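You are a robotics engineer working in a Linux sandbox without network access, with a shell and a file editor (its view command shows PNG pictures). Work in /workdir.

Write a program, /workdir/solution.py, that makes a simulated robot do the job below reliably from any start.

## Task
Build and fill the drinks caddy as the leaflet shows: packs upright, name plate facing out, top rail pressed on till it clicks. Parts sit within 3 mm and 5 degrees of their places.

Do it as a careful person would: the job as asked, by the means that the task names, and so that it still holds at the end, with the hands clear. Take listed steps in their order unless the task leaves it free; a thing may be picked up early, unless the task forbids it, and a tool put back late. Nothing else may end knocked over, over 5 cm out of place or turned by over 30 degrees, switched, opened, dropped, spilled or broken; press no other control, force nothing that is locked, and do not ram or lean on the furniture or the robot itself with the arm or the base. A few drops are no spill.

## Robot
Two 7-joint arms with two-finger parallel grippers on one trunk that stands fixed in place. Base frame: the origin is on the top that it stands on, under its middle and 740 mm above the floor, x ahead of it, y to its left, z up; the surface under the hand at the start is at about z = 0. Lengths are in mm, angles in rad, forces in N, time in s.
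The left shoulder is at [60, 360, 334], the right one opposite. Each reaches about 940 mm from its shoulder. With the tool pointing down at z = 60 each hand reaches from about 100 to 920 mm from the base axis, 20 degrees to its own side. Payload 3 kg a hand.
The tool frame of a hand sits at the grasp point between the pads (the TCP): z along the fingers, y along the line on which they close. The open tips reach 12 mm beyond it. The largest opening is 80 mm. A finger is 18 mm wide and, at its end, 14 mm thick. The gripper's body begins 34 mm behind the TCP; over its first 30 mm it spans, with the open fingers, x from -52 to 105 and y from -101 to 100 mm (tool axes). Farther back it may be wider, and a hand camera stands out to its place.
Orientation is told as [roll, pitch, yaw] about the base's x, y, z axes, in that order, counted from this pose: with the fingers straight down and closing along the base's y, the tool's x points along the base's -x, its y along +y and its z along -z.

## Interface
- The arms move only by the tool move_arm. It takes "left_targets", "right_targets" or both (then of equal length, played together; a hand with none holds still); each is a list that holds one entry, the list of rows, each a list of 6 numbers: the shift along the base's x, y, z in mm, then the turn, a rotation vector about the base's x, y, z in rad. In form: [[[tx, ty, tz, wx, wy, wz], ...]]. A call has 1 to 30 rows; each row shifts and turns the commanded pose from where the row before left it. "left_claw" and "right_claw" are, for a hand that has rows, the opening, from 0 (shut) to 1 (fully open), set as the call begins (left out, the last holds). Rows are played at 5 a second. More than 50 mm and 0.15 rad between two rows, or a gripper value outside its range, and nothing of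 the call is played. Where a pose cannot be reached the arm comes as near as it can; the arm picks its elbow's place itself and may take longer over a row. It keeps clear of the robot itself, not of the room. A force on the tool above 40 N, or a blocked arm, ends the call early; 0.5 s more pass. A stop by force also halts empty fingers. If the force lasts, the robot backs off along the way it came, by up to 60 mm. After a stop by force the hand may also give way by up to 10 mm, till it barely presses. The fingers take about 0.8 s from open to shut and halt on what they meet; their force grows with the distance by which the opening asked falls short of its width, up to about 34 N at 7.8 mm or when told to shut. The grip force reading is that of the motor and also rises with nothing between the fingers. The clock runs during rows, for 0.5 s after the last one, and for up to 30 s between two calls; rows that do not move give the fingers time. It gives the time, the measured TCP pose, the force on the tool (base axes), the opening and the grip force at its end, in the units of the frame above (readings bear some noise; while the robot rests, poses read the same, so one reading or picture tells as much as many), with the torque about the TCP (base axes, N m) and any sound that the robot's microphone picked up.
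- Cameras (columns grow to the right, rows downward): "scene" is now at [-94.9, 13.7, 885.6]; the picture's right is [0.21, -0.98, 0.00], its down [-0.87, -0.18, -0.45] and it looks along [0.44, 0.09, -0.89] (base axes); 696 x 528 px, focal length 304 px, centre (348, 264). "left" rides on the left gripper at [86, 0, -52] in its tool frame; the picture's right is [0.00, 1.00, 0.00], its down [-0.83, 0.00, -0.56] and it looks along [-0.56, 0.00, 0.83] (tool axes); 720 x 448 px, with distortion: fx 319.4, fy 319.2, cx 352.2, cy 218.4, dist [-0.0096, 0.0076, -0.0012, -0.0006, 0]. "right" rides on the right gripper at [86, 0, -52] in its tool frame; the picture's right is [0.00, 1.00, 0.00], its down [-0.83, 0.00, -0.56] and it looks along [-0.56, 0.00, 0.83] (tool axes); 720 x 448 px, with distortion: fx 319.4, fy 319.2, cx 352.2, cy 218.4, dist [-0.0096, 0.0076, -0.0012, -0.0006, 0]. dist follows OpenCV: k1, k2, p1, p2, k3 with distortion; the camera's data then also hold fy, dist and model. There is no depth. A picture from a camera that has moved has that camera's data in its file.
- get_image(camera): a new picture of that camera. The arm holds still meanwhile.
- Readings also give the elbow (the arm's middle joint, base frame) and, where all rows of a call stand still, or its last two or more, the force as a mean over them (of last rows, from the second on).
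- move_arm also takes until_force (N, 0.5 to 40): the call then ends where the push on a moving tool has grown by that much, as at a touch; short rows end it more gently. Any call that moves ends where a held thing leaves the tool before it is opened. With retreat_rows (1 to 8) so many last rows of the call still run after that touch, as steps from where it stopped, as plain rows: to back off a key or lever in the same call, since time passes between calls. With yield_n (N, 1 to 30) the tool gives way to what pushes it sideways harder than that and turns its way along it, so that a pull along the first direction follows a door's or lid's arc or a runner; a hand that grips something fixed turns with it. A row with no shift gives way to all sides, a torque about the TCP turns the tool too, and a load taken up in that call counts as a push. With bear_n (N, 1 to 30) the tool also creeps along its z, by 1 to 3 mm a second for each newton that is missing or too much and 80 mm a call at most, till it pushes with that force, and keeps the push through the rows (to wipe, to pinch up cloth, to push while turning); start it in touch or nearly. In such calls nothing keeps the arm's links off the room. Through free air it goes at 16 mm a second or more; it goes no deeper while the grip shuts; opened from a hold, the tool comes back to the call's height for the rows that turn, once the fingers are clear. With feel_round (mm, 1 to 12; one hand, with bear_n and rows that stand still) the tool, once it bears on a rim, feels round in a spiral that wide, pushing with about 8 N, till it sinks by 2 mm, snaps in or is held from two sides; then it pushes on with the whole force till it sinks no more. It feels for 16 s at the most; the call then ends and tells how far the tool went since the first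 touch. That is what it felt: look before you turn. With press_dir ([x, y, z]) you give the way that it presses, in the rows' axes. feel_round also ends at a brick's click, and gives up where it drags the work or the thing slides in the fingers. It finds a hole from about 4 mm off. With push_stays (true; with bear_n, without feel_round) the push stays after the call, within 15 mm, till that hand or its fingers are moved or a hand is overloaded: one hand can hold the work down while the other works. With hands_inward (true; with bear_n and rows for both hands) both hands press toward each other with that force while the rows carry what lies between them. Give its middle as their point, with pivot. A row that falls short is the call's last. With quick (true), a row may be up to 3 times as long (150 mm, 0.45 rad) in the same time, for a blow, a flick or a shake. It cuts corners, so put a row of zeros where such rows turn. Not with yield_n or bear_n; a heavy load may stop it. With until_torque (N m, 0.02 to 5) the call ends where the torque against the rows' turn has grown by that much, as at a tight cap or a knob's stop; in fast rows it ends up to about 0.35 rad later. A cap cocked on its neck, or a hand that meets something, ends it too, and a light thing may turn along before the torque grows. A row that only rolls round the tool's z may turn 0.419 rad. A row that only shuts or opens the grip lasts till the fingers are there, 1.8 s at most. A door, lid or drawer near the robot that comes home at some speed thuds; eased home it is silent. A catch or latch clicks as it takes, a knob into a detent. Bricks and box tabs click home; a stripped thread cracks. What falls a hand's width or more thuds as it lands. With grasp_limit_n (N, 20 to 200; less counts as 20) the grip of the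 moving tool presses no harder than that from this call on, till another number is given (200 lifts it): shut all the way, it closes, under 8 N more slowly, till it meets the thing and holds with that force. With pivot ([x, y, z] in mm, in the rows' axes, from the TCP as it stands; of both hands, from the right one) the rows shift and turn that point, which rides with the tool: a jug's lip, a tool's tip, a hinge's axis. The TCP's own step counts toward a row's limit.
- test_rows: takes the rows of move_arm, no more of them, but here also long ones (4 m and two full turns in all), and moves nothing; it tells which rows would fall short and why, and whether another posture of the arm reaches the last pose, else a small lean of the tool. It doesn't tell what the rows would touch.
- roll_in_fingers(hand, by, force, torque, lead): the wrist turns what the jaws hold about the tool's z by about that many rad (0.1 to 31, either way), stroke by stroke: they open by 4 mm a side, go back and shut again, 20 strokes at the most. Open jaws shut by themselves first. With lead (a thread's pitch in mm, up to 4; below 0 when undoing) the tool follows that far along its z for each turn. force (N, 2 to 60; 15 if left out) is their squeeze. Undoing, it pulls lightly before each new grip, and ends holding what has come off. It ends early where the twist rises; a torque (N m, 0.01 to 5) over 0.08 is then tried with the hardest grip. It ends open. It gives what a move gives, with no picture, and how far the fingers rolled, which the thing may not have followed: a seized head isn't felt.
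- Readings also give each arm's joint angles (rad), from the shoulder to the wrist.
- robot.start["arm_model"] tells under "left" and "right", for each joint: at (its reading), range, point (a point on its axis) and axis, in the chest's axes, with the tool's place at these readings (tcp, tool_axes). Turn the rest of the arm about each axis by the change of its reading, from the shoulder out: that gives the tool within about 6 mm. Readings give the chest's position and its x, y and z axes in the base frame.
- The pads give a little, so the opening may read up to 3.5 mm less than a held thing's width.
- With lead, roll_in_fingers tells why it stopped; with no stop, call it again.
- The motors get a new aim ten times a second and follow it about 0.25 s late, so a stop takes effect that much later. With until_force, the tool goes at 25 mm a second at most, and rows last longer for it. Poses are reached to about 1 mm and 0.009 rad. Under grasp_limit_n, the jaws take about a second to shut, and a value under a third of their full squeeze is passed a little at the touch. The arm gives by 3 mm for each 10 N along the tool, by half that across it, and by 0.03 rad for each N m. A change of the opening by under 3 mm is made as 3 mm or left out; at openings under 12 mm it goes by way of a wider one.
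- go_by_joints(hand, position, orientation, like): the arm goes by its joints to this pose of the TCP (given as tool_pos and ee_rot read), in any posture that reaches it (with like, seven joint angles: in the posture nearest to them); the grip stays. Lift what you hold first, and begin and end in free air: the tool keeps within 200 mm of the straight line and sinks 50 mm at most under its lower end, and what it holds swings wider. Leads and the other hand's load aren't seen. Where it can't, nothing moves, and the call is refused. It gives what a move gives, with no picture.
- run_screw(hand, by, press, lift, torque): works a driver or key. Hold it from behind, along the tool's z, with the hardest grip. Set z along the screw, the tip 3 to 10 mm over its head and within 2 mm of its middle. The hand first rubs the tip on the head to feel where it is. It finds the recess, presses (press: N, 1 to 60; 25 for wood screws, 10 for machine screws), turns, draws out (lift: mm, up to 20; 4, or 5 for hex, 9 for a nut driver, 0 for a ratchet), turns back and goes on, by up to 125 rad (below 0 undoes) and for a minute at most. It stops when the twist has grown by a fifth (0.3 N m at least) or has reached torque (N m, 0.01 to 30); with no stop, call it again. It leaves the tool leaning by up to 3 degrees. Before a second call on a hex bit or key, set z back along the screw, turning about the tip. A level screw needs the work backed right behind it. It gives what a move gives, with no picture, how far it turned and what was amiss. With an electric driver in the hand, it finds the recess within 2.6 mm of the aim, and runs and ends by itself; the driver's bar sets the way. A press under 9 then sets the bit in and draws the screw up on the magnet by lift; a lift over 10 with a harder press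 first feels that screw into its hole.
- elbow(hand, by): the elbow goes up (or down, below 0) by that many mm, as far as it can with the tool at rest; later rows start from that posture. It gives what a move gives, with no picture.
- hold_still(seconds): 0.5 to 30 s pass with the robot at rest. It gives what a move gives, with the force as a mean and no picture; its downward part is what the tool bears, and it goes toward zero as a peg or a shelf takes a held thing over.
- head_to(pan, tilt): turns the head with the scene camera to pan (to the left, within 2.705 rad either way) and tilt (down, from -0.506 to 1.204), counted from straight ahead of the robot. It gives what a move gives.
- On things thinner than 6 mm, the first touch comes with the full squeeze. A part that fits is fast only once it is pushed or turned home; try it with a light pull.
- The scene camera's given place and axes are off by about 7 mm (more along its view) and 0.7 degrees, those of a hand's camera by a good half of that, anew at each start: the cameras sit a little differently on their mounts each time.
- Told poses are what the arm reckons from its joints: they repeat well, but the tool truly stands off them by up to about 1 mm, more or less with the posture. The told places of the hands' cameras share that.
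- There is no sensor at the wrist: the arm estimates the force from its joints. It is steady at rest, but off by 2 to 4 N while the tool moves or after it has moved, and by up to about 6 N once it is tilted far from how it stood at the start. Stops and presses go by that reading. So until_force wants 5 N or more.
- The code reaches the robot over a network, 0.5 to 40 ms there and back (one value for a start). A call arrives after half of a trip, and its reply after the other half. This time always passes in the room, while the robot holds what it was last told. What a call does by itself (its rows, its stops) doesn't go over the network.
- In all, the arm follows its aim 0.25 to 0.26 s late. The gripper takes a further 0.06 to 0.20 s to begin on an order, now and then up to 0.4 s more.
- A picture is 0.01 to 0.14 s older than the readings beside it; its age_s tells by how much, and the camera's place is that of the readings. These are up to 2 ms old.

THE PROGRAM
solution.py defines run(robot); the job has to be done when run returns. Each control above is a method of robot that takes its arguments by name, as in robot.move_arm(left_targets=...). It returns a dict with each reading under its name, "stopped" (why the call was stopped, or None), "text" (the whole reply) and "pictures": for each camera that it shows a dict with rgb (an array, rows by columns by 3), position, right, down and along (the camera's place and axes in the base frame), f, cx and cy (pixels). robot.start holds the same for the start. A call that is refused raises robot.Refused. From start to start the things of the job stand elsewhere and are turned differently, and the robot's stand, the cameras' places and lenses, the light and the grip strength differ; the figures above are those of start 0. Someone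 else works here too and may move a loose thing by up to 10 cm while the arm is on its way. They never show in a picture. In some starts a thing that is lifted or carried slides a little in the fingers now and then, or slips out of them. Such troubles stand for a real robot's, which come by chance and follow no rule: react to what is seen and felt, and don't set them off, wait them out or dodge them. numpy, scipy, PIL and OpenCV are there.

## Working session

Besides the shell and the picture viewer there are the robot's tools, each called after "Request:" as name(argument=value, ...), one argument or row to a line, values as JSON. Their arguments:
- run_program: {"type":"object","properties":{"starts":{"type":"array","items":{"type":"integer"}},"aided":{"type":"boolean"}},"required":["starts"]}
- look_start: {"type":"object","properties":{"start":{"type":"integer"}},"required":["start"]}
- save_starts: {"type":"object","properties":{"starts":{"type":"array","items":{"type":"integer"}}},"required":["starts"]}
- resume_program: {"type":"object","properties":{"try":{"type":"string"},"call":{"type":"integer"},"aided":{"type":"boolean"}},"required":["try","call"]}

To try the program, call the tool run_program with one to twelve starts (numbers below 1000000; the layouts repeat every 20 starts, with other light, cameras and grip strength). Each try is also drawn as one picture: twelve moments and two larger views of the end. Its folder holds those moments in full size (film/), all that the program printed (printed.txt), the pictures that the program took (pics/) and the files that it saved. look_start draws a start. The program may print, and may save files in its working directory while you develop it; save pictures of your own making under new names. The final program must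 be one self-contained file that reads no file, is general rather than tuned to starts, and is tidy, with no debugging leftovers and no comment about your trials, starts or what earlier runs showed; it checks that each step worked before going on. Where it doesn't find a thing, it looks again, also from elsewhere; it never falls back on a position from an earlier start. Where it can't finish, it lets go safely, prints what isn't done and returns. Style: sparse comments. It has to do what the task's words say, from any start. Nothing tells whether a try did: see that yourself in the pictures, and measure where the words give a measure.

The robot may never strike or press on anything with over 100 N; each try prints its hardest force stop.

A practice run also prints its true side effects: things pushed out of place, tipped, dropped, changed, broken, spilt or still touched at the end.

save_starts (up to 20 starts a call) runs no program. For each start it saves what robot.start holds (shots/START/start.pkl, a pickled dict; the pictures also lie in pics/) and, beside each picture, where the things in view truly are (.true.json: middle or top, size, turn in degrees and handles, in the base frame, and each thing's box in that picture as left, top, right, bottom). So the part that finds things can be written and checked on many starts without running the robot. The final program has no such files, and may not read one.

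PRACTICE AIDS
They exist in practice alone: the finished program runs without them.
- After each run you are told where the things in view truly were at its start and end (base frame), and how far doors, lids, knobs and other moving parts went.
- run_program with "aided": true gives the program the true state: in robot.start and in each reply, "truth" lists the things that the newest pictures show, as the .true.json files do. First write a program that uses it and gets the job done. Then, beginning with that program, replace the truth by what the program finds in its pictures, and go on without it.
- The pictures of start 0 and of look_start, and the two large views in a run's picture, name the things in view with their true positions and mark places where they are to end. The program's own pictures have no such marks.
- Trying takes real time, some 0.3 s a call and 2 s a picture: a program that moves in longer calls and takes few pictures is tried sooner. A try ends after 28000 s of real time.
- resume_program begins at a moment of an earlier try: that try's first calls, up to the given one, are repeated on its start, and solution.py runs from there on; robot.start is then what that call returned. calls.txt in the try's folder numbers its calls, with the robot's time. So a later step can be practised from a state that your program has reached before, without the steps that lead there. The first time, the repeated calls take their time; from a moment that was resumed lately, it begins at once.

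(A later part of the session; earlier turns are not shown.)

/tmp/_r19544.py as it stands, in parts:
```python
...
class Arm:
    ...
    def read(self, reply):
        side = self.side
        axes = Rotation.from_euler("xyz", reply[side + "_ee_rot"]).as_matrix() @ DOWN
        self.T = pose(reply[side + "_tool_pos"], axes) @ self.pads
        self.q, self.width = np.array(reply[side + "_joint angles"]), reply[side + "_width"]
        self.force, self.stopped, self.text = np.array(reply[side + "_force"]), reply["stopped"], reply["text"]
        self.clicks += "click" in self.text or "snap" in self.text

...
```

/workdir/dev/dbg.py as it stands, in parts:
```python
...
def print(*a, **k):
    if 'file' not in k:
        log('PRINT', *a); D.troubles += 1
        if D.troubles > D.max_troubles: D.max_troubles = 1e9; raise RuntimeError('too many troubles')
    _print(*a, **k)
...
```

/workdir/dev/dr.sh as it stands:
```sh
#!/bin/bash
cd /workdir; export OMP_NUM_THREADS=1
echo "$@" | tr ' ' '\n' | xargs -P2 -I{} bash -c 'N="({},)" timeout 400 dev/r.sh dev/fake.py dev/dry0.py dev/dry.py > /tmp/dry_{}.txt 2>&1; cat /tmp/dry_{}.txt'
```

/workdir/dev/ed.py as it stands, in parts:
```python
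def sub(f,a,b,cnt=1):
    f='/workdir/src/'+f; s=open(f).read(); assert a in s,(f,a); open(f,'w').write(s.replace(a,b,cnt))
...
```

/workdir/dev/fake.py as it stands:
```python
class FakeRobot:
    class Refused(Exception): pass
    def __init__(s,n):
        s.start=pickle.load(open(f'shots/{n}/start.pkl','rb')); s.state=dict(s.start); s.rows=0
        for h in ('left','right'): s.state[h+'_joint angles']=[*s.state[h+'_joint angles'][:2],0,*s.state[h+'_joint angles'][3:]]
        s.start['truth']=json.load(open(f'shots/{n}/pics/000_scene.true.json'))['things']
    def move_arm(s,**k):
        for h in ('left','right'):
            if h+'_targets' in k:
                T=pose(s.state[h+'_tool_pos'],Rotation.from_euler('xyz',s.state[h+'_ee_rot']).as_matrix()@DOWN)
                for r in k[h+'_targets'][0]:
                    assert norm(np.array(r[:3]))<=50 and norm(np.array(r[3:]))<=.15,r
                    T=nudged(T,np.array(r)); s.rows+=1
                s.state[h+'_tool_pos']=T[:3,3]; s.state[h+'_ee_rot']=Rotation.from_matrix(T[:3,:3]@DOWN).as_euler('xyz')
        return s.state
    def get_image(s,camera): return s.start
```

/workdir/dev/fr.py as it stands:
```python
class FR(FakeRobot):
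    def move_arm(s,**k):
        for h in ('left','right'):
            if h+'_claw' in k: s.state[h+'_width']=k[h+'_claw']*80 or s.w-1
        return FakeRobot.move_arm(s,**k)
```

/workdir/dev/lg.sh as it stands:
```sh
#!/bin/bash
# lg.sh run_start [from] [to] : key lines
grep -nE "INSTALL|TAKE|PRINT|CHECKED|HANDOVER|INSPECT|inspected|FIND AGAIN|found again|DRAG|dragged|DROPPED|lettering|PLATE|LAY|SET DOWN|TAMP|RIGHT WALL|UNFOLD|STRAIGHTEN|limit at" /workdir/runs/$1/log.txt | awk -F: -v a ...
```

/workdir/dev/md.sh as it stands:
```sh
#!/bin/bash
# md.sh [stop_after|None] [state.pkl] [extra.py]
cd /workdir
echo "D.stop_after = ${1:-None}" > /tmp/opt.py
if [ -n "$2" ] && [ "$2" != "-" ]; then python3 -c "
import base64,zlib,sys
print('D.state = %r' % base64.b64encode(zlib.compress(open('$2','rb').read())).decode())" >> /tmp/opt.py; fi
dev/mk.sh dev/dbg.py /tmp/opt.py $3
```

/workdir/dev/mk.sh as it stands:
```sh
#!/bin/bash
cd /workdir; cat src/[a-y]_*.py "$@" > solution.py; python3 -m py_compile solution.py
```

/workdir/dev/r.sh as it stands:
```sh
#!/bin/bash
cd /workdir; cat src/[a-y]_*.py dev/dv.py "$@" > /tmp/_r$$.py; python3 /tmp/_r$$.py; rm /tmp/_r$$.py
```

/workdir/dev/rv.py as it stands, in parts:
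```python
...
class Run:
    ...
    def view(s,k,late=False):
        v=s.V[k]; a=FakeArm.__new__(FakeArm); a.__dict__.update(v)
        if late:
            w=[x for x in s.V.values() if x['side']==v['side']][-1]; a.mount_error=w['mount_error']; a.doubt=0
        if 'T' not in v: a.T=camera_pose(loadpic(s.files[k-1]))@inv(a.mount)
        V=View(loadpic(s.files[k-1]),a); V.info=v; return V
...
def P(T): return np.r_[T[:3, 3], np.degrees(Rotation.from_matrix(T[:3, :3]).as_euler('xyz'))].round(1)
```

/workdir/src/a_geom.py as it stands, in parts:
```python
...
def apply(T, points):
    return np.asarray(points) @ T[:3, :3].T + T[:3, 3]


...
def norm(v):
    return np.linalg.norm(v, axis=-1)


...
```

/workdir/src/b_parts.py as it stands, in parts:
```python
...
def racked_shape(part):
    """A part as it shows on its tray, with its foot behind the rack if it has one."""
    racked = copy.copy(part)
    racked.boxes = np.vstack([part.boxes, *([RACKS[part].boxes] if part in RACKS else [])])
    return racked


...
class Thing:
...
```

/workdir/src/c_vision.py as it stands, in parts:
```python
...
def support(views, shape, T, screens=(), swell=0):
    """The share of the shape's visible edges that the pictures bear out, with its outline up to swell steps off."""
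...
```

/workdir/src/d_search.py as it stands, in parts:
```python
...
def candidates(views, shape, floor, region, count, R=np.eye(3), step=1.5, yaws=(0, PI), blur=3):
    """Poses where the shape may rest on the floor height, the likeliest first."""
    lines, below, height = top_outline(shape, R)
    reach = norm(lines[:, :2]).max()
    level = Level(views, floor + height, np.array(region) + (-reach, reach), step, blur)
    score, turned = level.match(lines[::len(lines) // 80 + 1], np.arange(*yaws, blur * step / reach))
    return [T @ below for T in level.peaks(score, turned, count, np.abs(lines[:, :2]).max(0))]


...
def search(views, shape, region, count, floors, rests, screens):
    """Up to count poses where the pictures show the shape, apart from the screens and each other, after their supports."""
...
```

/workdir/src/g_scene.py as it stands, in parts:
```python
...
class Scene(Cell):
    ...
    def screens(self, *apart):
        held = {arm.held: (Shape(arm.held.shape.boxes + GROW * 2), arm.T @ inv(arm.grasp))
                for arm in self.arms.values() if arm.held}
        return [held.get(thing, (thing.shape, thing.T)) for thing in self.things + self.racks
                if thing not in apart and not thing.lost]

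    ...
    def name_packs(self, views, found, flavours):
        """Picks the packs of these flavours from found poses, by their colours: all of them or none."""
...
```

```bash
cd /workdir && cat > dev/tsurvey.py <<'EOF'
for n,d in enumerate(sorted(glob.glob('runs/%s_start*'%os.environ.get('RUN','027')))):
    if n%2!=int(os.environ['K']): continue
    R=Run(d); t0=time.time(); kk=min(k for k in R.V if len(R.V[k]['things'])>=19); th=R.things(kk)
    j=Job(FR(int(d.split('start')[1])%20)); j.things=[Thing(a,sh,T) for a,sh,T,_,_ in th if sh in (BASE,)]; j.base=j.things[0]; out=[]
    for side in ('left','right'):
        ks=[k for k in R.V if k<kk and R.V[k]['side']==side and len(R.V[k]['things'])<19][:-5][:len(LOOKS[side])]
        views=[R.view(k,True) for k in ks]
        if side=='right': j.things+=[Thing(a,sh,T) for a,sh,T,_,_ in th if sh is LEAFLET]
        for name, shape, count in KIT[side]:
            if shape is PACK:
                found = search(views, PACK, ZONES[side], count + 4, (0, TRAY_TOP), PACK_RESTS, j.screens())
                things = j.name_packs(views, found, list(TINTS))
            else:
                found = search(views, racked_shape(shape), ZONES[side], count + 1, (TRAY_TOP,), STANDING, j.screens())
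                things = [Thing(name, shape, T) for score, T in found[:count] if score > FOUND]
            err=[min(norm(t.middle-apply(T,(sh.lo+sh.hi)/2)) for a,sh,T,_,_ in th if a==t.name) for t in things]
            out.append('%s %d/%d %.1f %s'%(name[:4],len(things),count,max(err,default=0),np.round([s for s,_ in found[count-1:count+1]],2).tolist()))
            j.things+=things
    print(d[-3:],'%.0fs'%(time.time()-t0),' | '.join(out),flush=True)
EOF
K=0 dev/r.sh dev/fake.py dev/fr.py dev/rv.py dev/case.py dev/tsurvey.py > /tmp/s0.txt 2>&1 &
K=1 dev/r.sh dev/fake.py dev/fr.py dev/rv.py dev/case.py dev/tsurvey.py > /tmp/s1.txt 2>&1; wait; cat /tmp/s0.txt /tmp/s1.txt; dev/dr.sh 3 12 | tail -12 | cut -c1-250
```

```text
125 39s long 2/2 0.0 [0.81, 0.59] | midd 1/1 0.0 [0.78, 0.5] | top  1/1 0.0 [0.78, 0.54] | divi 5/5 0.2 [0.81, 0.53] | pack 8/8 0.3 [0.88, 0.59] | name 1/1 0.3 [0.9, 0.56]
128 34s long 2/2 0.0 [0.82, 0.63] | midd 1/1 0.0 [0.78, 0.48] | top  1/1 0.1 [0.74, 0.55] | divi 5/5 0.1 [0.82, 0.49] | pack 8/8 0.0 [0.86, 0.83] | name 1/1 0.0 [0.87, 0.57]
132 30s long 2/2 0.0 [0.82, 0.49] | midd 1/1 0.0 [0.76, 0.45] | top  1/1 0.1 [0.74, 0.51] | divi 4/5 0.1 [0.57, 0.49] | pack 8/8 0.2 [0.82, 0.7] | name 1/1 0.0 [0.86, 0.56]
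134 35s long 2/2 0.1 [0.8, 0.63] | midd 1/1 0.0 [0.8] | top  1/1 0.1 [0.75, 0.46] | divi 5/5 0.1 [0.82, 0.51] | pack 8/8 0.2 [0.86, 0.8] | name 1/1 0.0 [0.86, 0.7]
136 35s long 2/2 0.0 [0.8, 0.61] | midd 1/1 0.0 [0.77, 0.53] | top  1/1 0.0 [0.72, 0.49] | divi 5/5 0.1 [0.79, 0.49] | pack 8/8 0.1 [0.85, 0.83] | name 1/1 0.0 [0.85, 0.62]
138 29s long 2/2 0.0 [0.83, 0.59] | midd 1/1 0.0 [0.79, 0.5] | top  1/1 0.0 [0.79, 0.58] | divi 5/5 0.1 [0.79, 0.5] | pack 8/8 0.0 [0.84, 0.54] | name 1/1 0.1 [0.88, 0.59]
126 37s long 2/2 0.0 [0.8, 0.61] | midd 1/1 0.0 [0.76, 0.47] | top  1/1 0.1 [0.77, 0.44] | divi 5/5 0.1 [0.79, 0.49] | pack 8/8 0.1 [0.81, 0.61] | name 1/1 0.0 [0.9, 0.78]
129 36s long 2/2 0.0 [0.83, 0.61] | midd 1/1 0.0 [0.8, 0.47] | top  1/1 0.0 [0.79, 0.61] | divi 5/5 0.1 [0.8, 0.5] | pack 8/8 0.1 [0.84, 0.82] | name 1/1 0.0 [0.86, 0.6]
133 29s long 2/2 0.1 [0.8, 0.53] | midd 1/1 0.0 [0.76, 0.51] | top  1/1 0.0 [0.76, 0.54] | divi 5/5 0.1 [0.8, 0.5] | pack 8/8 0.1 [0.84, 0.57] | name 1/1 0.0 [0.88, 0.68]
135 36s long 2/2 0.1 [0.81, 0.61] | midd 1/1 0.0 [0.77, 0.53] | top  1/1 0.0 [0.76, 0.61] | divi 5/5 0.1 [0.82, 0.51] | pack 8/8 0.2 [0.86, 0.59] | name 1/1 0.0 [0.87, 0.61]
137 37s long 2/2 0.0 [0.8, 0.63] | midd 1/1 0.0 [0.79, 0.53] | top  1/1 0.8 [0.74, 0.55] | divi 5/5 0.3 [0.81, 0.51] | pack 8/8 0.0 [0.83, 0.56] | name 1/1 0.0 [0.87, 0.55]
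139 31s long 2/2 0.0 [0.83, 0.64] | midd 1/1 0.0 [0.82, 0.5] | top  1/1 0.0 [0.77, 0.59] | divi 5/5 0.1 [0.83, 0.52] | pack 8/8 0.1 [0.83, 0.78] | name 1/1 0.0 [0.88, 0.56]
12 rows 2182 96s coc/L(0.0;c0)>asidenam/L(0.6;c7)>0.6;0 lon/L(0.4,x-84;c4)>0.4;0 lon/L(0.4;c1)>0.4;0 mid/L(0.2,x-28;c4)>0.2;1 div/L(0.4;c4)>0.4;0 div/L(0.2;c4)>0.2;0 div/L(0.2;c2)>0.2;0 div(0.4;c3)>0.4;0 cha(0.2;c0)>asidediv/L(0.4;c3)>0.4;0 mal/L(0.4
3 rows 2144 127s ber/L(0.0;c0)>asidenam(0.8,x32;c8)>0.8;1 lon/L(0.2,x-28;c3)>0.2;0 lon/L(0.6;c2)>0.6;0 mid/L(0.2;c2)>0.2;0 div(0.4;c3)>0.4;0 div(0.2;c1)>0.2;0 div(0.2;c3)>0.2;0 cha(0.2;c0)>asidediv/L(0.2;c2)>0.2;0 div/L(0.2;c2)>0.2;0 ber/L(0.2;c1)>0.
```

```bash
cd /workdir && cat > /tmp/t5.py <<'EOF'
d='runs/027_start132'
R=Run(d); kk=min(k for k in R.V if len(R.V[k]['things'])>=19); th=R.things(kk)
print([(k,R.V[k]['side'][0],len(R.V[k]['things'])) for k in R.V if k<=kk])
j=Job(FR(12)); j.things=[Thing(a,sh,T) for a,sh,T,_,_ in th if sh in (BASE,LEAFLET,SIDE,MIDDLE,RAIL)]; j.base=j.things[0]
ks=[k for k in R.V if k<kk and R.V[k]['side']=='right' and len(R.V[k]['things'])<19][:-5]; print(ks)
views=[R.view(k,True) for k in ks]; shape=racked_shape(DIVIDER)
print([P(T) for a,sh,T,_,_ in th if sh is DIVIDER])
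c=candidates(views, shape, 10, ZONES['right'], 20)
for T in c:
    U=fit(views, shape, T, spreads=(3, 2, 1.3, 1)); print(P(T),P(U),round(support(views,shape,U),2))
for s,T in search(views, shape, ZONES['right'], 6, (TRAY_TOP,), STANDING, j.screens()): print(s,P(T))
EOF
dev/r.sh dev/fake.py dev/fr.py dev/rv.py dev/case.py /tmp/t5.py 2>&1; diff dev/bak/src_0900/d_search.py src/d_search.py | head -80
```

```text
[(1, 'l', 0), (2, 'l', 0), (3, 'l', 0), (4, 'l', 0), (5, 'l', 0), (6, 'l', 0), (7, 'l', 0), (8, 'l', 0), (9, 'l', 0), (10, 'r', 5), (11, 'r', 5), (12, 'r', 5), (13, 'r', 5), (14, 'r', 5), (15, 'r', 5), (16, 'r', 5), (17, 'r', 5), (18, 'r', 5), (19, 'r', 5), (20, 'r', 5), (21, 'r', 5), (22, 'r', 20)]
[10, 11, 12, 13, 14, 15, 16]
[array([226.5, -55.1,   9.5,   0. ,   0. ,  90.1]), array([ 226.7, -195. ,    9.7,    0. ,    0.1,   90. ]), array([318.6, -55.2,  10.1,   0. ,  -0. ,  90.1]), array([272.5, -55.1,   9.9,   0.2,  -0. ,  90.1]), array([ 272.6, -194.9,    9.8,    0.1,   -0. ,   89.9])]
[ 227.6 -193.4   10.     0.     0.    87.8] [ 226.6 -195.     9.7    0.     0.    89.9] 0.86
[227.6 -53.9  10.    0.    0.   87.8] [226.6 -55.1   9.7   0.   -0.   90.1] 0.87
[319.2 -55.4  10.    0.    0.   87.8] [318.6 -55.2  10.1   0.   -0.   90.1] 0.84
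[274.2 -53.9  10.    0.    0.   87.8] [272.6 -55.2  10.    0.1  -0.   90.1] 0.82
[ 275.6 -193.4   10.     0.     0.    87.8] [ 275.  -194.9   10.3    0.     0.    86.9] 0.55
[227.6 -64.4  10.    0.    0.   87.8] [227.  -63.9  10.   -0.   -0.1  89.9] 0.65
[ 227.6 -182.9   10.     0.     0.    87.8] [ 227.2 -184.2   10.2   -0.    -0.1   89.7] 0.59
[319.2 -68.9  10.    0.    0.   87.8] [318.9 -69.7  10.3  -0.    0.   90.1] 0.66
[272.6 -64.4  10.    0.    0.   87.8] [272.7 -64.1   9.9   0.   -0.   89.9] 0.61
[187.2 159.1  10.    0.    0.   19.5] [185.6 159.7  10.3   0.   -0.   19.9] 0.31
[ 323.6 -184.4   10.     0.     0.    87.8] [ 323.8 -185.3   10.3   -0.    -0.1   88.8] 0.49
[ 272.6 -179.9   10.     0.     0.    87.8] [ 272.7 -180.3   10.3    0.1   -0.    89.7] 0.57
[ 323.6 -191.9   10.     0.     0.    87.8] [ 323.6 -191.9   10.1   -0.    -0.1   89.1] 0.48
[245.6 180.1  10.    0.    0.   19.5] [246.2 180.7   9.1  -0.    0.   19. ] 0.3
[200.6 120.1  10.    0.    0.   19.5] [199.4 120.9   9.9  -0.    0.   19.5] 0.23
[ 227.6 -136.4   10.     0.     0.    87.8] [ 227.  -137.2    9.8   -0.    -0.    89.8] 0.55
[ 227.6 -124.4   10.     0.     0.    87.8] [ 227.3 -124.7   10.2   -0.    -0.    89.9] 0.53
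[ 280.2 -182.9   10.     0.     0.    87.8] [ 279.5 -182.7   10.4   -0.    -0.1   87.8] 0.45
[322.2 184.6  10.    0.    0.   19.5] [322.8 186.9   9.8  -0.    0.   19.3] 0.4
[200.6  90.1  10.    0.    0.   19.5] [200.2  89.3   9.7  -0.    0.   19.3] 0.32
0.867542374542122 [226.5 -55.1   9.6   0.   -0.   90.1]
0.8604045027638576 [ 226.6 -195.     9.6    0.1    0.    89.9]
0.8376729612953459 [318.7 -55.2  10.1   0.   -0.   90.1]
0.8204960654409778 [272.5 -55.1   9.9   0.2  -0.   90.1]
0.570619159643836 [ 272.7 -180.8   10.4    0.2   -0.1   89.9]
0.49483373226159727 [ 323.9 -185.9   10.5   -0.    -0.1   89.2]
9c9
<     """For each direction, counted from down the rows, how clearly an edge runs that way at each pixel."""
---
>     """For each direction, counted from down the rows, how clearly (up to 255) an edge runs that way at each pixel."""
14,15c14,16
<     return [np.maximum(((yy - xx) * float(np.cos(angle)) - 2 * xy * float(np.sin(angle))) * scale, 0) ** 2
<             for angle in np.arange(DIRECTIONS) * 2 * PI / DIRECTIONS]
---
>     along, askew = (yy - xx) * scale, -2 * xy * scale
>     return np.array([cv2.convertScaleAbs(np.maximum(along * float(np.cos(angle)) + askew * float(np.sin(angle)), 0) ** 2, alpha=255)
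>                      for angle in np.arange(DIRECTIONS) * 2 * PI / DIRECTIONS])
28c29,30
<             seen = cv2.erode(view.open_at(uv), np.ones((3, 3)))
---
>             column, row = np.moveaxis(np.clip(uv, 0, view.size - 1).astype(int), -1, 0)
>             seen = cv2.erode(view.unmasked()[row, column] * view.frames(uv), np.ones((3, 3)))
30,31c32,33
<             count = count + seen
<         self.strength /= count
---
>             count = count + cv2.dilate(seen, np.ones((blur, blur)))
>         self.strength /= 255 * count
88,95c90,97
<     R, ray = poses[:, :3, :3].transpose(0, 2, 1), poses[:, None, :3, 3] - view.camera[:3, 3]
<     a, b = (edges[:, k:k + 3] @ R + poses[:, None, :3, 3] for k in (0, 3))
<     eye = -ray @ poses[:, :3, :3]
<     facing = np.minimum(*(((edges[:, :3] - eye) * edges[:, k:k + 3]).sum(2) for k in (6, 9))) < 0
<     a, b = view.project(a), view.project(b)
<     kind = np.rint(np.arctan2(*np.moveaxis(b - a, -1, 0)) / PI * DIRECTIONS).astype(int) % DIRECTIONS
<     column, row = np.moveaxis(np.clip((a + b) / 2, 0, view.size - 1).astype(int), -1, 0)
<     value = strength[kind, row, column] * (facing & view.frames((a + b) / 2))
---
>     seen, e = (inv(view.camera) @ poses)[:, :3].astype(np.float32), edges.T.astype(np.float32)
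>     eye = -(seen[..., :3] * seen[..., 3:]).sum(1)
>     facing = np.maximum(*(eye @ e[k:k + 3] - (e[:3] * e[k:k + 3]).sum(0) for k in (6, 9))) > 0
>     a, b = (np.moveaxis(seen[..., :3] @ e[k:k + 3] + seen[..., 3:], 1, 0) for k in (0, 3))
>     a, b = (p[:2] / np.maximum(p[2], 1) for p in (a, b))
>     kind = np.rint(np.arctan2(*(b - a)) * (DIRECTIONS / PI)).astype(int) % DIRECTIONS
>     column, row = (np.clip((a[k] + b[k]) * float(view.f[k] / 2) + float(view.centre[k]), 0, view.size[k] - 1.0).astype(int) for k in (0, 1))
>     value = strength[kind, row, column] * facing
105,107c107,110
<             strength = np.array([cv2.blur(cv2.dilate(ridge, np.ones((slack + 1,) * 2)), (slack,) * 2) for ridge in strength])
<             strength -= np.array([cv2.blur(ridge, (41, 41)) for ridge in strength]) + 0.05
<             total += np.hstack([likeness(view, strength, edges, poses[k:k + 2000]) for k in range(0, len(poses), 2000)])
---
>             spread = [cv2.blur(cv2.dilate(ridge, np.ones((slack + 1,) * 2)), (slack,) * 2) for ridge in strength]
>             excess = np.array([ridge.astype(np.int16) - cv2.blur(ridge, (41, 41)) - 13 for ridge in spread])
>             excess[:, [0, -1]] = excess[..., [0, -1]] = 0
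>             total += np.hstack([likeness(view, excess, edges, poses[k:k + 1000]) for k in range(0, len(poses), 1000)])
127,129c130,143
<     """Whether the shape at T cuts into one of the others. On its edge, it may reach into a groove of the base."""
<     leeway = GROOVE_DEPTH * np.hypot(T[2, 0], T[2, 2]) * (shape is not PACK)
<     return any(separation(solids(shape.boxes, T), solids(other.boxes, at), 1) < -by - leeway * (other is BASE) for other, at in others)
---
>     return any(separation(solids(shape.boxes, T), solids(other.boxes, at), 1) < -by for other, at in others)
> 
> 
> def buried(shape, T, others):
>     """Whether so much of the shape would lie within the others that no groove, tipping or shifting explains it."""
>     points = apply(T, np.random.default_rng(0).uniform(*body_of(shape), (300, 3)))
>     dots = np.c_[points, np.zeros_like(points), np.tile(np.eye(3).ravel(), (len(points), 1))]
>     return np.mean(separations(dots, np.vstack([solids(other.boxes, at) for other, at in others]), 1) < 0) > 0.3
> 
> 
> def alike(shape, A, B):
>     """Whether two poses put the shape in nearly the same room."""
>     middle = (shape.lo + shape.hi) / 2
>     return norm(apply(A, middle) - apply(B, middle)) < 12 and np.abs(A[:3, :3].T @ B[:3, :3]).diagonal().min() > 0.95
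150c164
<         if len(kept) < count and not overlaps(shape, T, screens + kept):
---
>         if len(kept) < count and not overlaps(shape, T, kept) and not buried(shape, T, screens):
155c169
<             if not overlaps(shape, T, [*screens, *((shape, better) for _, better in found[:k])], 3)]
---
>             if not overlaps(shape, T, [(shape, better) for _, better in found[:k]], 3) and not buried(shape, T, screens)]
158,160c172,174
< def unclaimed(view, screens):
<     """Which pixels show neither the fingers nor an edge or the print of one of the screens."""
<     free = view.open_at(np.moveaxis(np.indices(view.size), 0, -1)).T.copy()
```

```bash
cd /workdir && cat > /tmp/e.py <<'EOF'
from ed import *
sub('d_search.py', "np.arange(*yaws, blur * step / reach))", "np.arange(*yaws, 0.6 * blur * step / reach))")
EOF
PYTHONPATH=dev python3 /tmp/e.py
RUN=02[67] K=0 dev/r.sh dev/fake.py dev/fr.py dev/rv.py dev/case.py dev/tsurvey.py > /tmp/s0.txt 2>&1 &
RUN=02[67] K=1 dev/r.sh dev/fake.py dev/fr.py dev/rv.py dev/case.py dev/tsurvey.py > /tmp/s1.txt 2>&1; wait; cat /tmp/s0.txt /tmp/s1.txt | cut -c1-220
```

```text
120 38s long 2/2 0.0 [0.82, 0.61] | midd 1/1 0.0 [0.8, 0.5] | top  1/1 0.0 [0.73, 0.49] | divi 5/5 0.2 [0.82, 0.47] | pack 8/8 0.1 [0.87, 0.6] | name 1/1 0.0 [0.89, 0.43]
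122 40s long 2/2 0.0 [0.82, 0.63] | midd 1/1 0.0 [0.79, 0.48] | top  1/1 0.3 [0.72, 0.56] | divi 5/5 0.1 [0.79, 0.52] | pack 8/8 0.1 [0.82, 0.58] | name 1/1 0.1 [0.88, 0.78]
124 39s long 2/2 0.0 [0.78, 0.6] | midd 1/1 0.0 [0.75, 0.46] | top  1/1 0.1 [0.73, 0.51] | divi 5/5 0.1 [0.81, 0.45] | pack 8/8 0.2 [0.82, 0.71] | name 1/1 0.0 [0.86, 0.63]
126 37s long 2/2 0.0 [0.81, 0.61] | midd 1/1 0.0 [0.77] | top  1/1 0.1 [0.76, 0.46] | divi 5/5 0.1 [0.8, 0.5] | pack 8/8 0.2 [0.8, 0.62] | name 1/1 0.0 [0.88, 0.6]
128 34s long 0/2 0.0 [0.5, 0.39] | midd 0/1 0.0 [0.58, 0.48] | top  1/1 5.3 [0.62, 0.54] | divi 5/5 0.2 [0.81, 0.49] | pack 8/8 0.1 [0.87, 0.57] | name 1/1 0.0 [0.88, 0.74]
130 38s long 2/2 0.0 [0.84, 0.64] | midd 1/1 0.0 [0.8, 0.49] | top  1/1 0.1 [0.77, 0.51] | divi 5/5 0.1 [0.81, 0.49] | pack 8/8 0.1 [0.82, 0.79] | name 1/1 0.0 [0.88, 0.57]
125 39s long 2/2 0.0 [0.81, 0.59] | midd 1/1 0.0 [0.78, 0.5] | top  1/1 0.0 [0.78, 0.51] | divi 5/5 0.2 [0.81, 0.53] | pack 8/8 0.3 [0.88, 0.58] | name 1/1 0.3 [0.9, 0.62]
128 40s long 2/2 0.0 [0.82, 0.63] | midd 1/1 0.0 [0.78, 0.54] | top  1/1 0.1 [0.74, 0.54] | divi 5/5 0.1 [0.82, 0.49] | pack 8/8 0.1 [0.86, 0.69] | name 1/1 0.0 [0.87, 0.6]
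132 41s long 2/2 0.0 [0.82, 0.49] | midd 1/1 0.0 [0.76, 0.45] | top  1/1 0.0 [0.74, 0.51] | divi 5/5 0.1 [0.8, 0.49] | pack 8/8 0.2 [0.82, 0.7] | name 1/1 0.0 [0.86, 0.54]
134 41s long 2/2 0.1 [0.8, 0.63] | midd 1/1 0.0 [0.8, 0.47] | top  1/1 0.1 [0.75, 0.54] | divi 5/5 0.1 [0.82, 0.51] | pack 8/8 0.2 [0.86, 0.81] | name 1/1 0.0 [0.86, 0.54]
136 38s long 2/2 0.0 [0.8, 0.61] | midd 1/1 0.0 [0.77, 0.53] | top  1/1 0.1 [0.72, 0.49] | divi 5/5 0.1 [0.79, 0.49] | pack 8/8 0.1 [0.85, 0.62] | name 1/1 0.0 [0.85, 0.56]
138 43s long 2/2 0.0 [0.83, 0.59] | midd 1/1 0.0 [0.79, 0.52] | top  1/1 0.0 [0.79, 0.56] | divi 5/5 0.1 [0.79, 0.5] | pack 8/8 0.1 [0.84, 0.63] | name 1/1 0.1 [0.88, 0.61]
121 38s long 2/2 0.0 [0.8, 0.61] | midd 1/1 0.0 [0.77, 0.48] | top  1/1 0.0 [0.75, 0.56] | divi 5/5 0.1 [0.8, 0.49] | pack 8/8 0.1 [0.85, 0.61] | name 1/1 0.0 [0.87, 0.62]
123 41s long 2/2 0.0 [0.82, 0.61] | midd 1/1 0.0 [0.75, 0.57] | top  1/1 0.0 [0.74, 0.47] | divi 5/5 0.1 [0.82, 0.51] | pack 8/8 0.2 [0.83, 0.81] | name 1/1 0.0 [0.89, 0.56]
125 37s long 2/2 0.0 [0.81, 0.58] | midd 1/1 0.0 [0.78, 0.51] | top  1/1 0.0 [0.77, 0.53] | divi 5/5 0.1 [0.81, 0.5] | pack 8/8 0.1 [0.88, 0.59] | name 1/1 0.1 [0.92, 0.61]
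127 38s long 2/2 0.0 [0.83, 0.58] | midd 1/1 0.0 [0.78, 0.53] | top  1/1 0.1 [0.78, 0.57] | divi 5/5 0.2 [0.78, 0.48] | pack 8/8 0.3 [0.81, 0.57] | name 1/1 0.0 [0.85, 0.51]
129 37s long 2/2 0.1 [0.83, 0.6] | midd 1/1 0.0 [0.8, 0.47] | top  1/1 0.0 [0.8, 0.42] | divi 5/5 0.1 [0.79, 0.47] | pack 8/8 0.2 [0.84, 0.56] | name 1/1 0.0 [0.87, 0.58]
131 38s long 2/2 0.0 [0.82, 0.63] | midd 1/1 0.0 [0.78] | top  1/1 0.1 [0.74, 0.52] | divi 5/5 0.1 [0.82, 0.48] | pack 8/8 0.1 [0.84, 0.84] | name 1/1 0.0 [0.86, 0.54]
126 39s long 2/2 0.0 [0.8, 0.61] | midd 1/1 0.0 [0.76, 0.48] | top  1/1 0.6 [0.75, 0.46] | divi 5/5 0.1 [0.79, 0.0] | pack 8/8 0.1 [0.81, 0.59] | name 1/1 0.0 [0.9, 0.62]
129 41s long 2/2 0.0 [0.83, 0.6] | midd 1/1 0.0 [0.8, 0.47] | top  1/1 0.0 [0.79, 0.62] | divi 5/5 0.1 [0.79, 0.5] | pack 8/8 0.1 [0.83, 0.7] | name 1/1 0.0 [0.86, 0.58]
133 42s long 2/2 0.1 [0.8, 0.61] | midd 1/1 0.0 [0.76, 0.51] | top  1/1 0.0 [0.76, 0.52] | divi 5/5 0.1 [0.8, 0.49] | pack 8/8 0.1 [0.84, 0.65] | name 1/1 0.0 [0.88, 0.71]
135 43s long 2/2 0.1 [0.81, 0.61] | midd 1/1 0.0 [0.77, 0.53] | top  1/1 0.0 [0.76, 0.61] | divi 5/5 0.1 [0.82, 0.51] | pack 8/8 0.2 [0.86, 0.68] | name 1/1 0.0 [0.87, 0.47]
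137 41s long 2/2 0.0 [0.8, 0.63] | midd 1/1 0.0 [0.79, 0.52] | top  1/1 0.8 [0.74, 0.58] | divi 5/5 0.3 [0.81, 0.51] | pack 8/8 0.1 [0.82, 0.6] | name 1/1 0.0 [0.87, 0.49]
139 44s long 2/2 0.0 [0.83, 0.64] | midd 1/1 0.0 [0.81, 0.5] | top  1/1 0.0 [0.76, 0.61] | divi 5/5 0.1 [0.83, 0.46] | pack 8/8 0.1 [0.83, 0.64] | name 1/1 0.0 [0.88, 0.54]
```

```bash
cd /workdir && grep -n "PRINT\|mount \|found " runs/026_start128/log.txt | head -30 | cut -c1-160; grep -n "mount " runs/027_start128/log.txt;  python3 dev/multi.py 027_125:280:272:2 027_132:213:203:2 027_137:303:303:1 027_139:144:144:1 027_129:112:112:2; dev/md.sh None - /tmp/cases.py; python3 -c "import ast;ast.parse(open('solution.py').read())"
```

```text
61:[51 103s r323] found base [258.1 195.   -0.1  -0.1   0.1 178.1]
62:[51 103s r323] found long side [233.9 506.8   9.3   0.1  -0.   90.2]
63:[51 103s r323] found long side [299.1 507.    9.7   0.1  -0.   90.2]
64:[51 103s r323] found middle wall [369.3 507.4   9.7  -0.2  -0.   90.2]
65:[51 103s r323] found top rail [438.9 507.5  10.8   0.3   0.2  90.3]
66:[51 103s r323] found leaflet [496.4 189.5   5.7 -29.8  -0.1 -90.8]
67:[51 103s r323] found divider [ 226.7 -195.2    9.7   -0.1    0.    90. ]
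68:[51 103s r323] found divider [226.7 -55.3   9.7  -0.   -0.   90. ]
69:[51 103s r323] found divider [318.7 -55.2  10.1  -0.1   0.   90.1]
70:[51 103s r323] found divider [272.5 -55.2   9.9   0.1  -0.   90. ]
71:[51 103s r323] found divider [ 272.6 -195.1   10.     0.     0.    90. ]
72:[51 103s r323] found berry [ 380.7 -233.1    9.8   -0.2    0.1   90.5]
73:[51 103s r323] found coffee [ 503.2 -143.8   23.4  -45.3   89.9  -44.9]
74:[51 103s r323] found chai [380.8 -89.2   9.7  -0.3   0.2  90.2]
75:[51 103s r323] found malt [380.9  54.   -0.2  -0.3  -0.1  65.6]
76:[51 103s r323] found orange [457.7 -92.2   9.9  -0.2   0.   56.6]
77:[51 103s r323] found cocoa [ 396.6 -165.     9.9   -0.1   -0.2   37.5]
78:[51 103s r323] found lemon [ 446.7 -233.    10.2   -0.2   -0.    90.3]
79:[51 103s r323] found mint [420.5 -23.1   9.8  -0.1   0.1 106.4]
80:[51 103s r323] found name plate [ 318.6 -195.2   10.     0.     0.    90. ]
81:[51 103s r323] mount left [ 1.   -3.16 -2.08  0.42 -0.02 -0.09]
82:[51 103s r323] mount right [-4.29  1.95  3.09  0.22 -0.35  0.5 ]
113:[62 154s r417] PRINT Trying again: the right arm refused: it found no way there; nothing moved
120:[64 157s r423] PRINT Trying again: the right arm refused: it found no way there; nothing moved
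127:[66 158s r429] PRINT Trying again: the right arm refused: it found no way there; nothing moved
134:[68 160s r434] PRINT Trying again: the right arm refused: it found no way there; nothing moved
141:[70 162s r440] PRINT Trying again: the right arm refused: it found no way there; nothing moved
148:[72 164s r445] PRINT Trying again: the right arm refused: it found no way there; nothing moved
155:[74 166s r450] PRINT Trying again: the right arm refused: it found no way there; nothing moved
162:[76 168s r455] PRINT Trying again: the right arm refused: it found no way there; nothing moved
80:[51 106s r400] mount left [ 1.15 -3.2  -2.01  0.41 -0.06 -0.1 ]
81:[51 106s r400] mount right [-4.39  2.03  3.12  0.24 -0.35  0.5 ]
027_125 712.0 (2, [('middle wall', [232.6, 89.5, 140.8, 0.1, 0.1, 22.5])], '', 280)
027_132 599.0 (2, [('middle wall', [321.1, 263.0, 145.7, -0.4, -3.6, 37.6])], '', 213)
027_137 788.0 (1, [], '', 303)
027_139 330.0 (1, [], '', 144)
027_129 265.0 (2, [], '', 112)
```

Request:
resume_program(
  try="027_start125",
  call=280,
)

```text
start 125: the program ran to its end; ended at 940 s after 59 calls; force stops 0; side effects: none; picture: runs/029_start125/film.png
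truly, at the start (base frame, mm): caddy base middle [232.0, 89.0, 9.0], turned -157.0 degrees; long side middle [228.0, 383.0, 37.0], turned -86.0 degrees; long side middle [292.0, 387.0, 37.0], turned -86.0 degrees; thick middle wall middle [362.0, 392.0, 44.0], turned -86.0 degrees; dark divider middle [225.0, -158.0, 33.0], turned -3.0 degrees; dark divider middle [217.0, -298.0, 33.0], turned -3.0 degrees; dark divider middle [271.0, -161.0, 33.0], turned -3.0 degrees; dark divider middle [263.0, -300.0, 33.0], turned -3.0 degrees; dark divider middle [317.0, -163.0, 33.0], turned -3.0 degrees; name plate middle [309.0, -303.0, 27.0], turned -93.0 degrees; orange drink pack middle [529.0, -169.0, 15.0], turned 113.0 degrees; cocoa drink pack middle [365.0, -304.0, 51.0], turned -80.0 degrees; lemon drink pack middle [519.0, -387.0, 13.0], turned 75.0 degrees; mint drink pack middle [365.0, -128.0, 51.0], turned -117.0 degrees; berry drink pack middle [354.0, -369.0, 51.0], turned 5.0 degrees; coffee drink pack middle [417.0, -169.0, 51.0], turned 88.0 degrees
truly, at the end (base frame, mm): caddy base middle [233.0, 90.0, 9.0], turned -158.0 degrees; long side middle [220.0, 123.0, 37.0], turned -158.0 degrees; long side middle [258.0, 29.0, 21.0], turned -158.0 degrees; thick middle wall middle [257.0, 72.0, 30.0], turned -157.0 degrees; dark divider middle [225.0, -158.0, 33.0], turned -3.0 degrees; dark divider middle [217.0, -298.0, 33.0], turned -3.0 degrees; dark divider middle [271.0, -161.0, 33.0], turned -3.0 degrees; dark divider middle [263.0, -300.0, 33.0], turned -3.0 degrees; dark divider middle [317.0, -163.0, 33.0], turned -3.0 degrees; name plate middle [210.0, 146.0, 27.0], turned -157.0 degrees; orange drink pack middle [529.0, -169.0, 15.0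], turned 113.0 degrees; cocoa drink pack middle [567.0, -250.0, 41.0], turned 180.0 degrees; lemon drink pack middle [519.0, -387.0, 13.0], turned 75.0 degrees; mint drink pack middle [365.0, -128.0, 51.0], turned -117.0 degrees; berry drink pack middle [354.0, -369.0, 51.0], turned 5.0 degrees; coffee drink pack middle [417.0, -169.0, 51.0], turned 88.0 degrees
Trying again: the middle wall lay where no grip suited it
Trying again: the middle wall lay where no grip suited it
~^^
  File "solution.py", line 2086, in work
    task, thing = self.easiest(self.todo[0])
                  ~~~~~~~~~~~~^^^^^^^^^^^^^^
  File "solution.py", line 2423, in <lambda>
    orig = getattr(cls, name); setattr(cls, name, lambda s, *a, **k: f(orig, s, *a, **k))
                                                                     ~^^^^^^^^^^^^^^^^^^
  File "solution.py", line 2525, in _
    if D.stop_after is not None and D.n > D.stop_after: raise RuntimeError('debug stop')
                                                        ^^^^^^^^^^^^^^^^^^^^^^^^^^^^^^^^
RuntimeError: debug stop
```

Request:
resume_program(
  try="027_start139",
  call=144,
)

```text
start 139: the program ran to its end; ended at 415 s after 39 calls; force stops 0; side effects: none; picture: runs/030_start139/film.png
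truly, at the start (base frame, mm): caddy base middle [305.0, 182.0, 9.0], turned 83.0 degrees; long side middle [233.0, 485.0, 37.0], turned -87.0 degrees; long side middle [298.0, 488.0, 37.0], turned -87.0 degrees; thick middle wall middle [368.0, 491.0, 44.0], turned -87.0 degrees; dark divider middle [226.0, -55.0, 33.0], turned 0.0 degrees; dark divider middle [226.0, -195.0, 33.0], turned 0.0 degrees; dark divider middle [272.0, -55.0, 33.0], turned 0.0 degrees; dark divider middle [272.0, -195.0, 33.0], turned 0.0 degrees; dark divider middle [318.0, -55.0, 33.0], turned 0.0 degrees; name plate middle [318.0, -195.0, 27.0], turned -90.0 degrees; orange drink pack middle [380.0, -81.0, 51.0], turned -2.0 degrees; cocoa drink pack middle [380.0, -161.0, 51.0], turned -90.0 degrees; lemon drink pack middle [433.0, -331.0, 23.0], turned 86.0 degrees; mint drink pack middle [380.0, -17.0, 51.0], turned -90.0 degrees; berry drink pack middle [376.0, -258.0, 51.0], turned -59.0 degrees; coffee drink pack middle [446.0, -161.0, 51.0], turned -90.0 degrees
truly, at the end (base frame, mm): caddy base middle [305.0, 180.0, 9.0], turned 83.0 degrees; long side middle [264.0, 184.0, 37.0], turned 82.0 degrees; long side middle [346.0, 174.0, 37.0], turned 83.0 degrees; thick middle wall middle [368.0, 491.0, 44.0], turned -87.0 degrees; dark divider middle [226.0, -55.0, 33.0], turned 0.0 degrees; dark divider middle [226.0, -195.0, 33.0], turned 0.0 degrees; dark divider middle [272.0, -55.0, 33.0], turned 0.0 degrees; dark divider middle [272.0, -195.0, 33.0], turned 0.0 degrees; dark divider middle [318.0, -55.0, 33.0], turned 0.0 degrees; name plate middle [365.0, 172.0, 27.0], turned 83.0 degrees; orange drink pack middle [380.0, -81.0, 51.0], turned -2.0 degrees; cocoa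 drink pack middle [380.0, -161.0, 51.0], turned -90.0 degrees; lemon drink pack middle [433.0, -331.0, 23.0], turned 86.0 degrees; mint drink pack middle [380.0, -17.0, 51.0], turned -90.0 degrees; berry drink pack middle [568.0, -251.0, 41.0], turned 0.0 degrees; coffee drink pack middle [446.0, -161.0, 51.0], turned -90.0 degrees
~^^
  File "solution.py", line 2086, in work
    task, thing = self.easiest(self.todo[0])
                  ~~~~~~~~~~~~^^^^^^^^^^^^^^
  File "solution.py", line 2423, in <lambda>
    orig = getattr(cls, name); setattr(cls, name, lambda s, *a, **k: f(orig, s, *a, **k))
                                                                     ~^^^^^^^^^^^^^^^^^^
  File "solution.py", line 2525, in _
    if D.stop_after is not None and D.n > D.stop_after: raise RuntimeError('debug stop')
                                                        ^^^^^^^^^^^^^^^^^^^^^^^^^^^^^^^^
RuntimeError: debug stop
```

```bash
cd /workdir; dev/lg.sh 029_start125 | cut -c1-230 | head -90
```

```text
2:[280 0s r917] FIND AGAIN middle wall [232.6  89.5 140.8   0.1   0.1  22.5]
8:[283 720s r924] STRAIGHTEN left [-0.22  0.12 -0.54  2.1   0.07  0.94 -0.06] -> [-0.7   0.1  -0.05  2.1   0.    0.94 -0.  ] lag [-0.3   0.16 -0.28  0.14  0.12  0.14]
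14:[286 728s r933] STRAIGHTEN right [0.18 0.14 0.7  2.38 0.77 0.95 0.85] -> [0.83 0.12 0.04 2.37 0.85 1.   0.8 ] lag [ 0.17 -0.17 -0.11 -0.02  0.18 -0.14]
25:[295 739s r1003] found again [238.4  99.   19.5  51.5  -1.9  22.1]  lost: []
26:[295 739s r1005] === INSTALL middle wall
27:[295 739s r1006] DRAG middle wall [238.4  99.   19.5  51.5  -1.9  22.1]
38:[300 786s r1068] dragged [55.61 22.54  0.    0.    0.    0.  ]
39:[300 786s r1068] PRINT Trying again: the middle wall lay where no grip suited it
40:[300 786s r1068] FIND AGAIN middle wall [294.  121.5  19.5  51.5  -1.9  22.1]
53:[310 801s r1149] found again [244.7 101.4  20.3  57.7  -1.9  21.7]  lost: []
54:[310 801s r1150] === INSTALL middle wall
55:[310 801s r1152] DRAG middle wall [244.7 101.4  20.3  57.7  -1.9  21.7]
63:[314 843s r1202] STRAIGHTEN right [-0.07  0.13 -0.7   2.09  0.11  0.95 -0.08] -> [-0.73  0.1  -0.02  2.09  0.    0.95 -0.  ] lag [ 0.35  0.09 -0.   -0.12  0.22  0.12]
70:[318 856s r1215] STRAIGHTEN left [ 0.37  0.01  0.6   2.78 -0.09  0.55 -3.28] -> [ 0.37  0.01  0.6   2.78 -0.09  0.55 -3.28] lag [ 0.27 -0.08 -0.02 -0.02  0.1   0.15]
77:[321 866s r1227] dragged [-64.6   -0.68   6.16  29.39  13.5   -0.  ]
78:[321 866s r1227] PRINT Trying again: the middle wall lay where no grip suited it
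79:[321 866s r1227] FIND AGAIN middle wall [180.1 100.8  26.5  90.   -0.   21.2]
88:[326 885s r1250] STRAIGHTEN right [ 0.41 -0.16  1.03  2.6   0.23  0.65  1.25] -> [ 1.33 -0.09  0.08  2.61  0.01  0.62  1.41] lag [-0.25 -0.32 -0.31  0.34 -0.11  0.  ]
99:[335 898s r1333] found again [243.8 102.6  25.7  82.2   0.2  23.2]  lost: []
106:[339 940s r1372] STRAIGHTEN right [ 0.37  0.24 -1.16  2.09  0.27  0.97 -0.19] -> [-0.68  0.1  -0.07  2.1   0.01  0.94 -0.01] lag [ 0.19  0.27 -0.38  0.25 -0.16  0.02]
```

View /workdir/runs/029_start125/film.png

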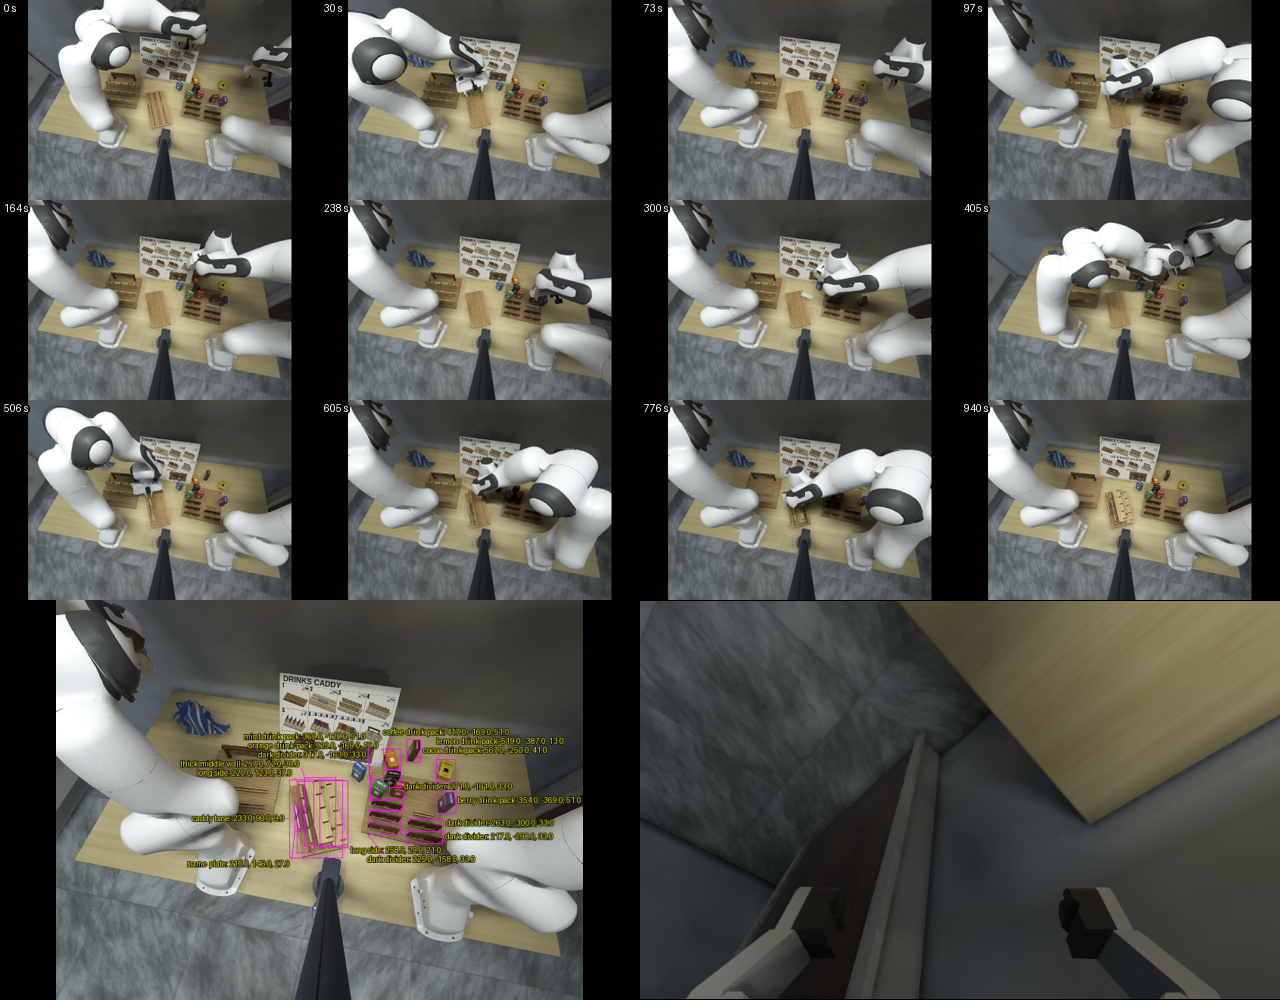

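```bash
cd /workdir && for f in runs/02[4567]_start*/log.txt; do grep -B3 -A1 "slipped out" $f | grep -v "lag" | python3 -c "
import sys,re
L=sys.stdin.read().split('\n')
for i,l in enumerate(L):
    if 'slipped' in l:
        prev=[x for x in L[max(0,i-3):i] if 'move_arm' in x]
        print('$f'[5:17], re.sub(r' F \[.*','',prev[-1])[:110] if prev else '', '|', L[i+1].split(']',1)[-1][:70] if i+1<len(L) else '')
"; done
```

```text
026_start120 [290 642s r1668]     move_arm r 21 {} p [480.7, -127.2, 295.0] |  FIND AGAIN malt [ 480.3 -126.7  223.4    0.5    0.2    3.2]
026_start120 [376 852s r2144]     move_arm l 18 {} p [378.5, 99.2, 273.0] |  FIND AGAIN cocoa [389.3  77.  204.5  -4.4 -19.2 -52.3]
026_start120 [417 971s r2422]     move_arm l 26 {} p [514.5, -135.7, 252.6] |  FIND AGAIN cocoa [ 534.5 -121.8  184.8   20.2   -1.   -51.3]
026_start120 [469 1118s r2777]     move_arm r 30 {} p [458.2, -264.0, 175.5] |  FIND AGAIN lemon [ 436.2 -270.4  159.9  -65.3  -46.6  -72.7]
026_start120 [487 1190s r2928]     move_arm l 23 {} p [467.3, -196.6, 139.1] |  FIND AGAIN lemon [ 457.8 -194.4  133.2   94.3   10.5   74. ]
026_start120 [507 1267s r3093]     move_arm l 4 {} p [463.2, -211.5, 70.4] |  FIND AGAIN lemon [ 422.6 -210.7   63.9   90.3   -0.1   89.7]
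026_start120 [531 1352s r3304]     move_arm l 21 {} p [549.9, -188.6, 192.3] |  FIND AGAIN lemon [ 548.5 -152.2  172.4   71.    12.4   -3.6]
026_start124 [69 179s r425]     move_arm r 30 {} p [556.6, -351.3, 222.5] |  FIND AGAIN coffee [ 566.9 -360.6  152.     0.   -11.2  -41.4]
026_start124 [214 525s r1323]     move_arm r 4 {} p [272.0, -172.4, 91.9] |  FIND AGAIN divider [ 271.6 -195.3   49.5    0.1   -0.    89.5]
026_start125 [257 589s r1484]     move_arm l 4 {} p [317.6, -141.0, 92.5] |  FIND AGAIN divider [ 316.4 -163.9   50.3   -0.2    0.2   86.8]
026_start127 [126 283s r647]     move_arm l 25 {'until_force': 10} p [282.4, 187.5, 75.6] |  FIND AGAIN long side [282.6 187.   29.7   0.1  -0.1 -86.7]
026_start127 [384 916s r2115]     move_arm r 4 {} p [449.3, -15.8, 126.6] |  FIND AGAIN malt [449.5 -15.7  48.8  -0.3   0.1  66. ]
026_start127 [452 1090s r2485]     move_arm r 30 {} p [493.1, -225.3, 187.8] |  FIND AGAIN lemon [ 475.9 -250.6  156.9   53.8  -25.5  175.2]
026_start127 [526 1271s r2915]     move_arm l 4 {} p [438.1, 502.2, 116.1] |  FIND AGAIN top rail [438.3 502.1  50.7  -0.3   0.   87.5]
026_start129 [77 189s r515]     move_arm r 18 {} p [320.3, 273.8, 151.5] |  FIND AGAIN name plate [ 319.7  273.9  119.9   -0.1   -0.1 -178.3]
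027_start133 [150 384s r1158]     move_arm l 4 {} p [378.4, -161.6, 32.0] |  FIND AGAIN name plate [ 375.1 -144.7   19.9   90.    -0.1    8.8]
```

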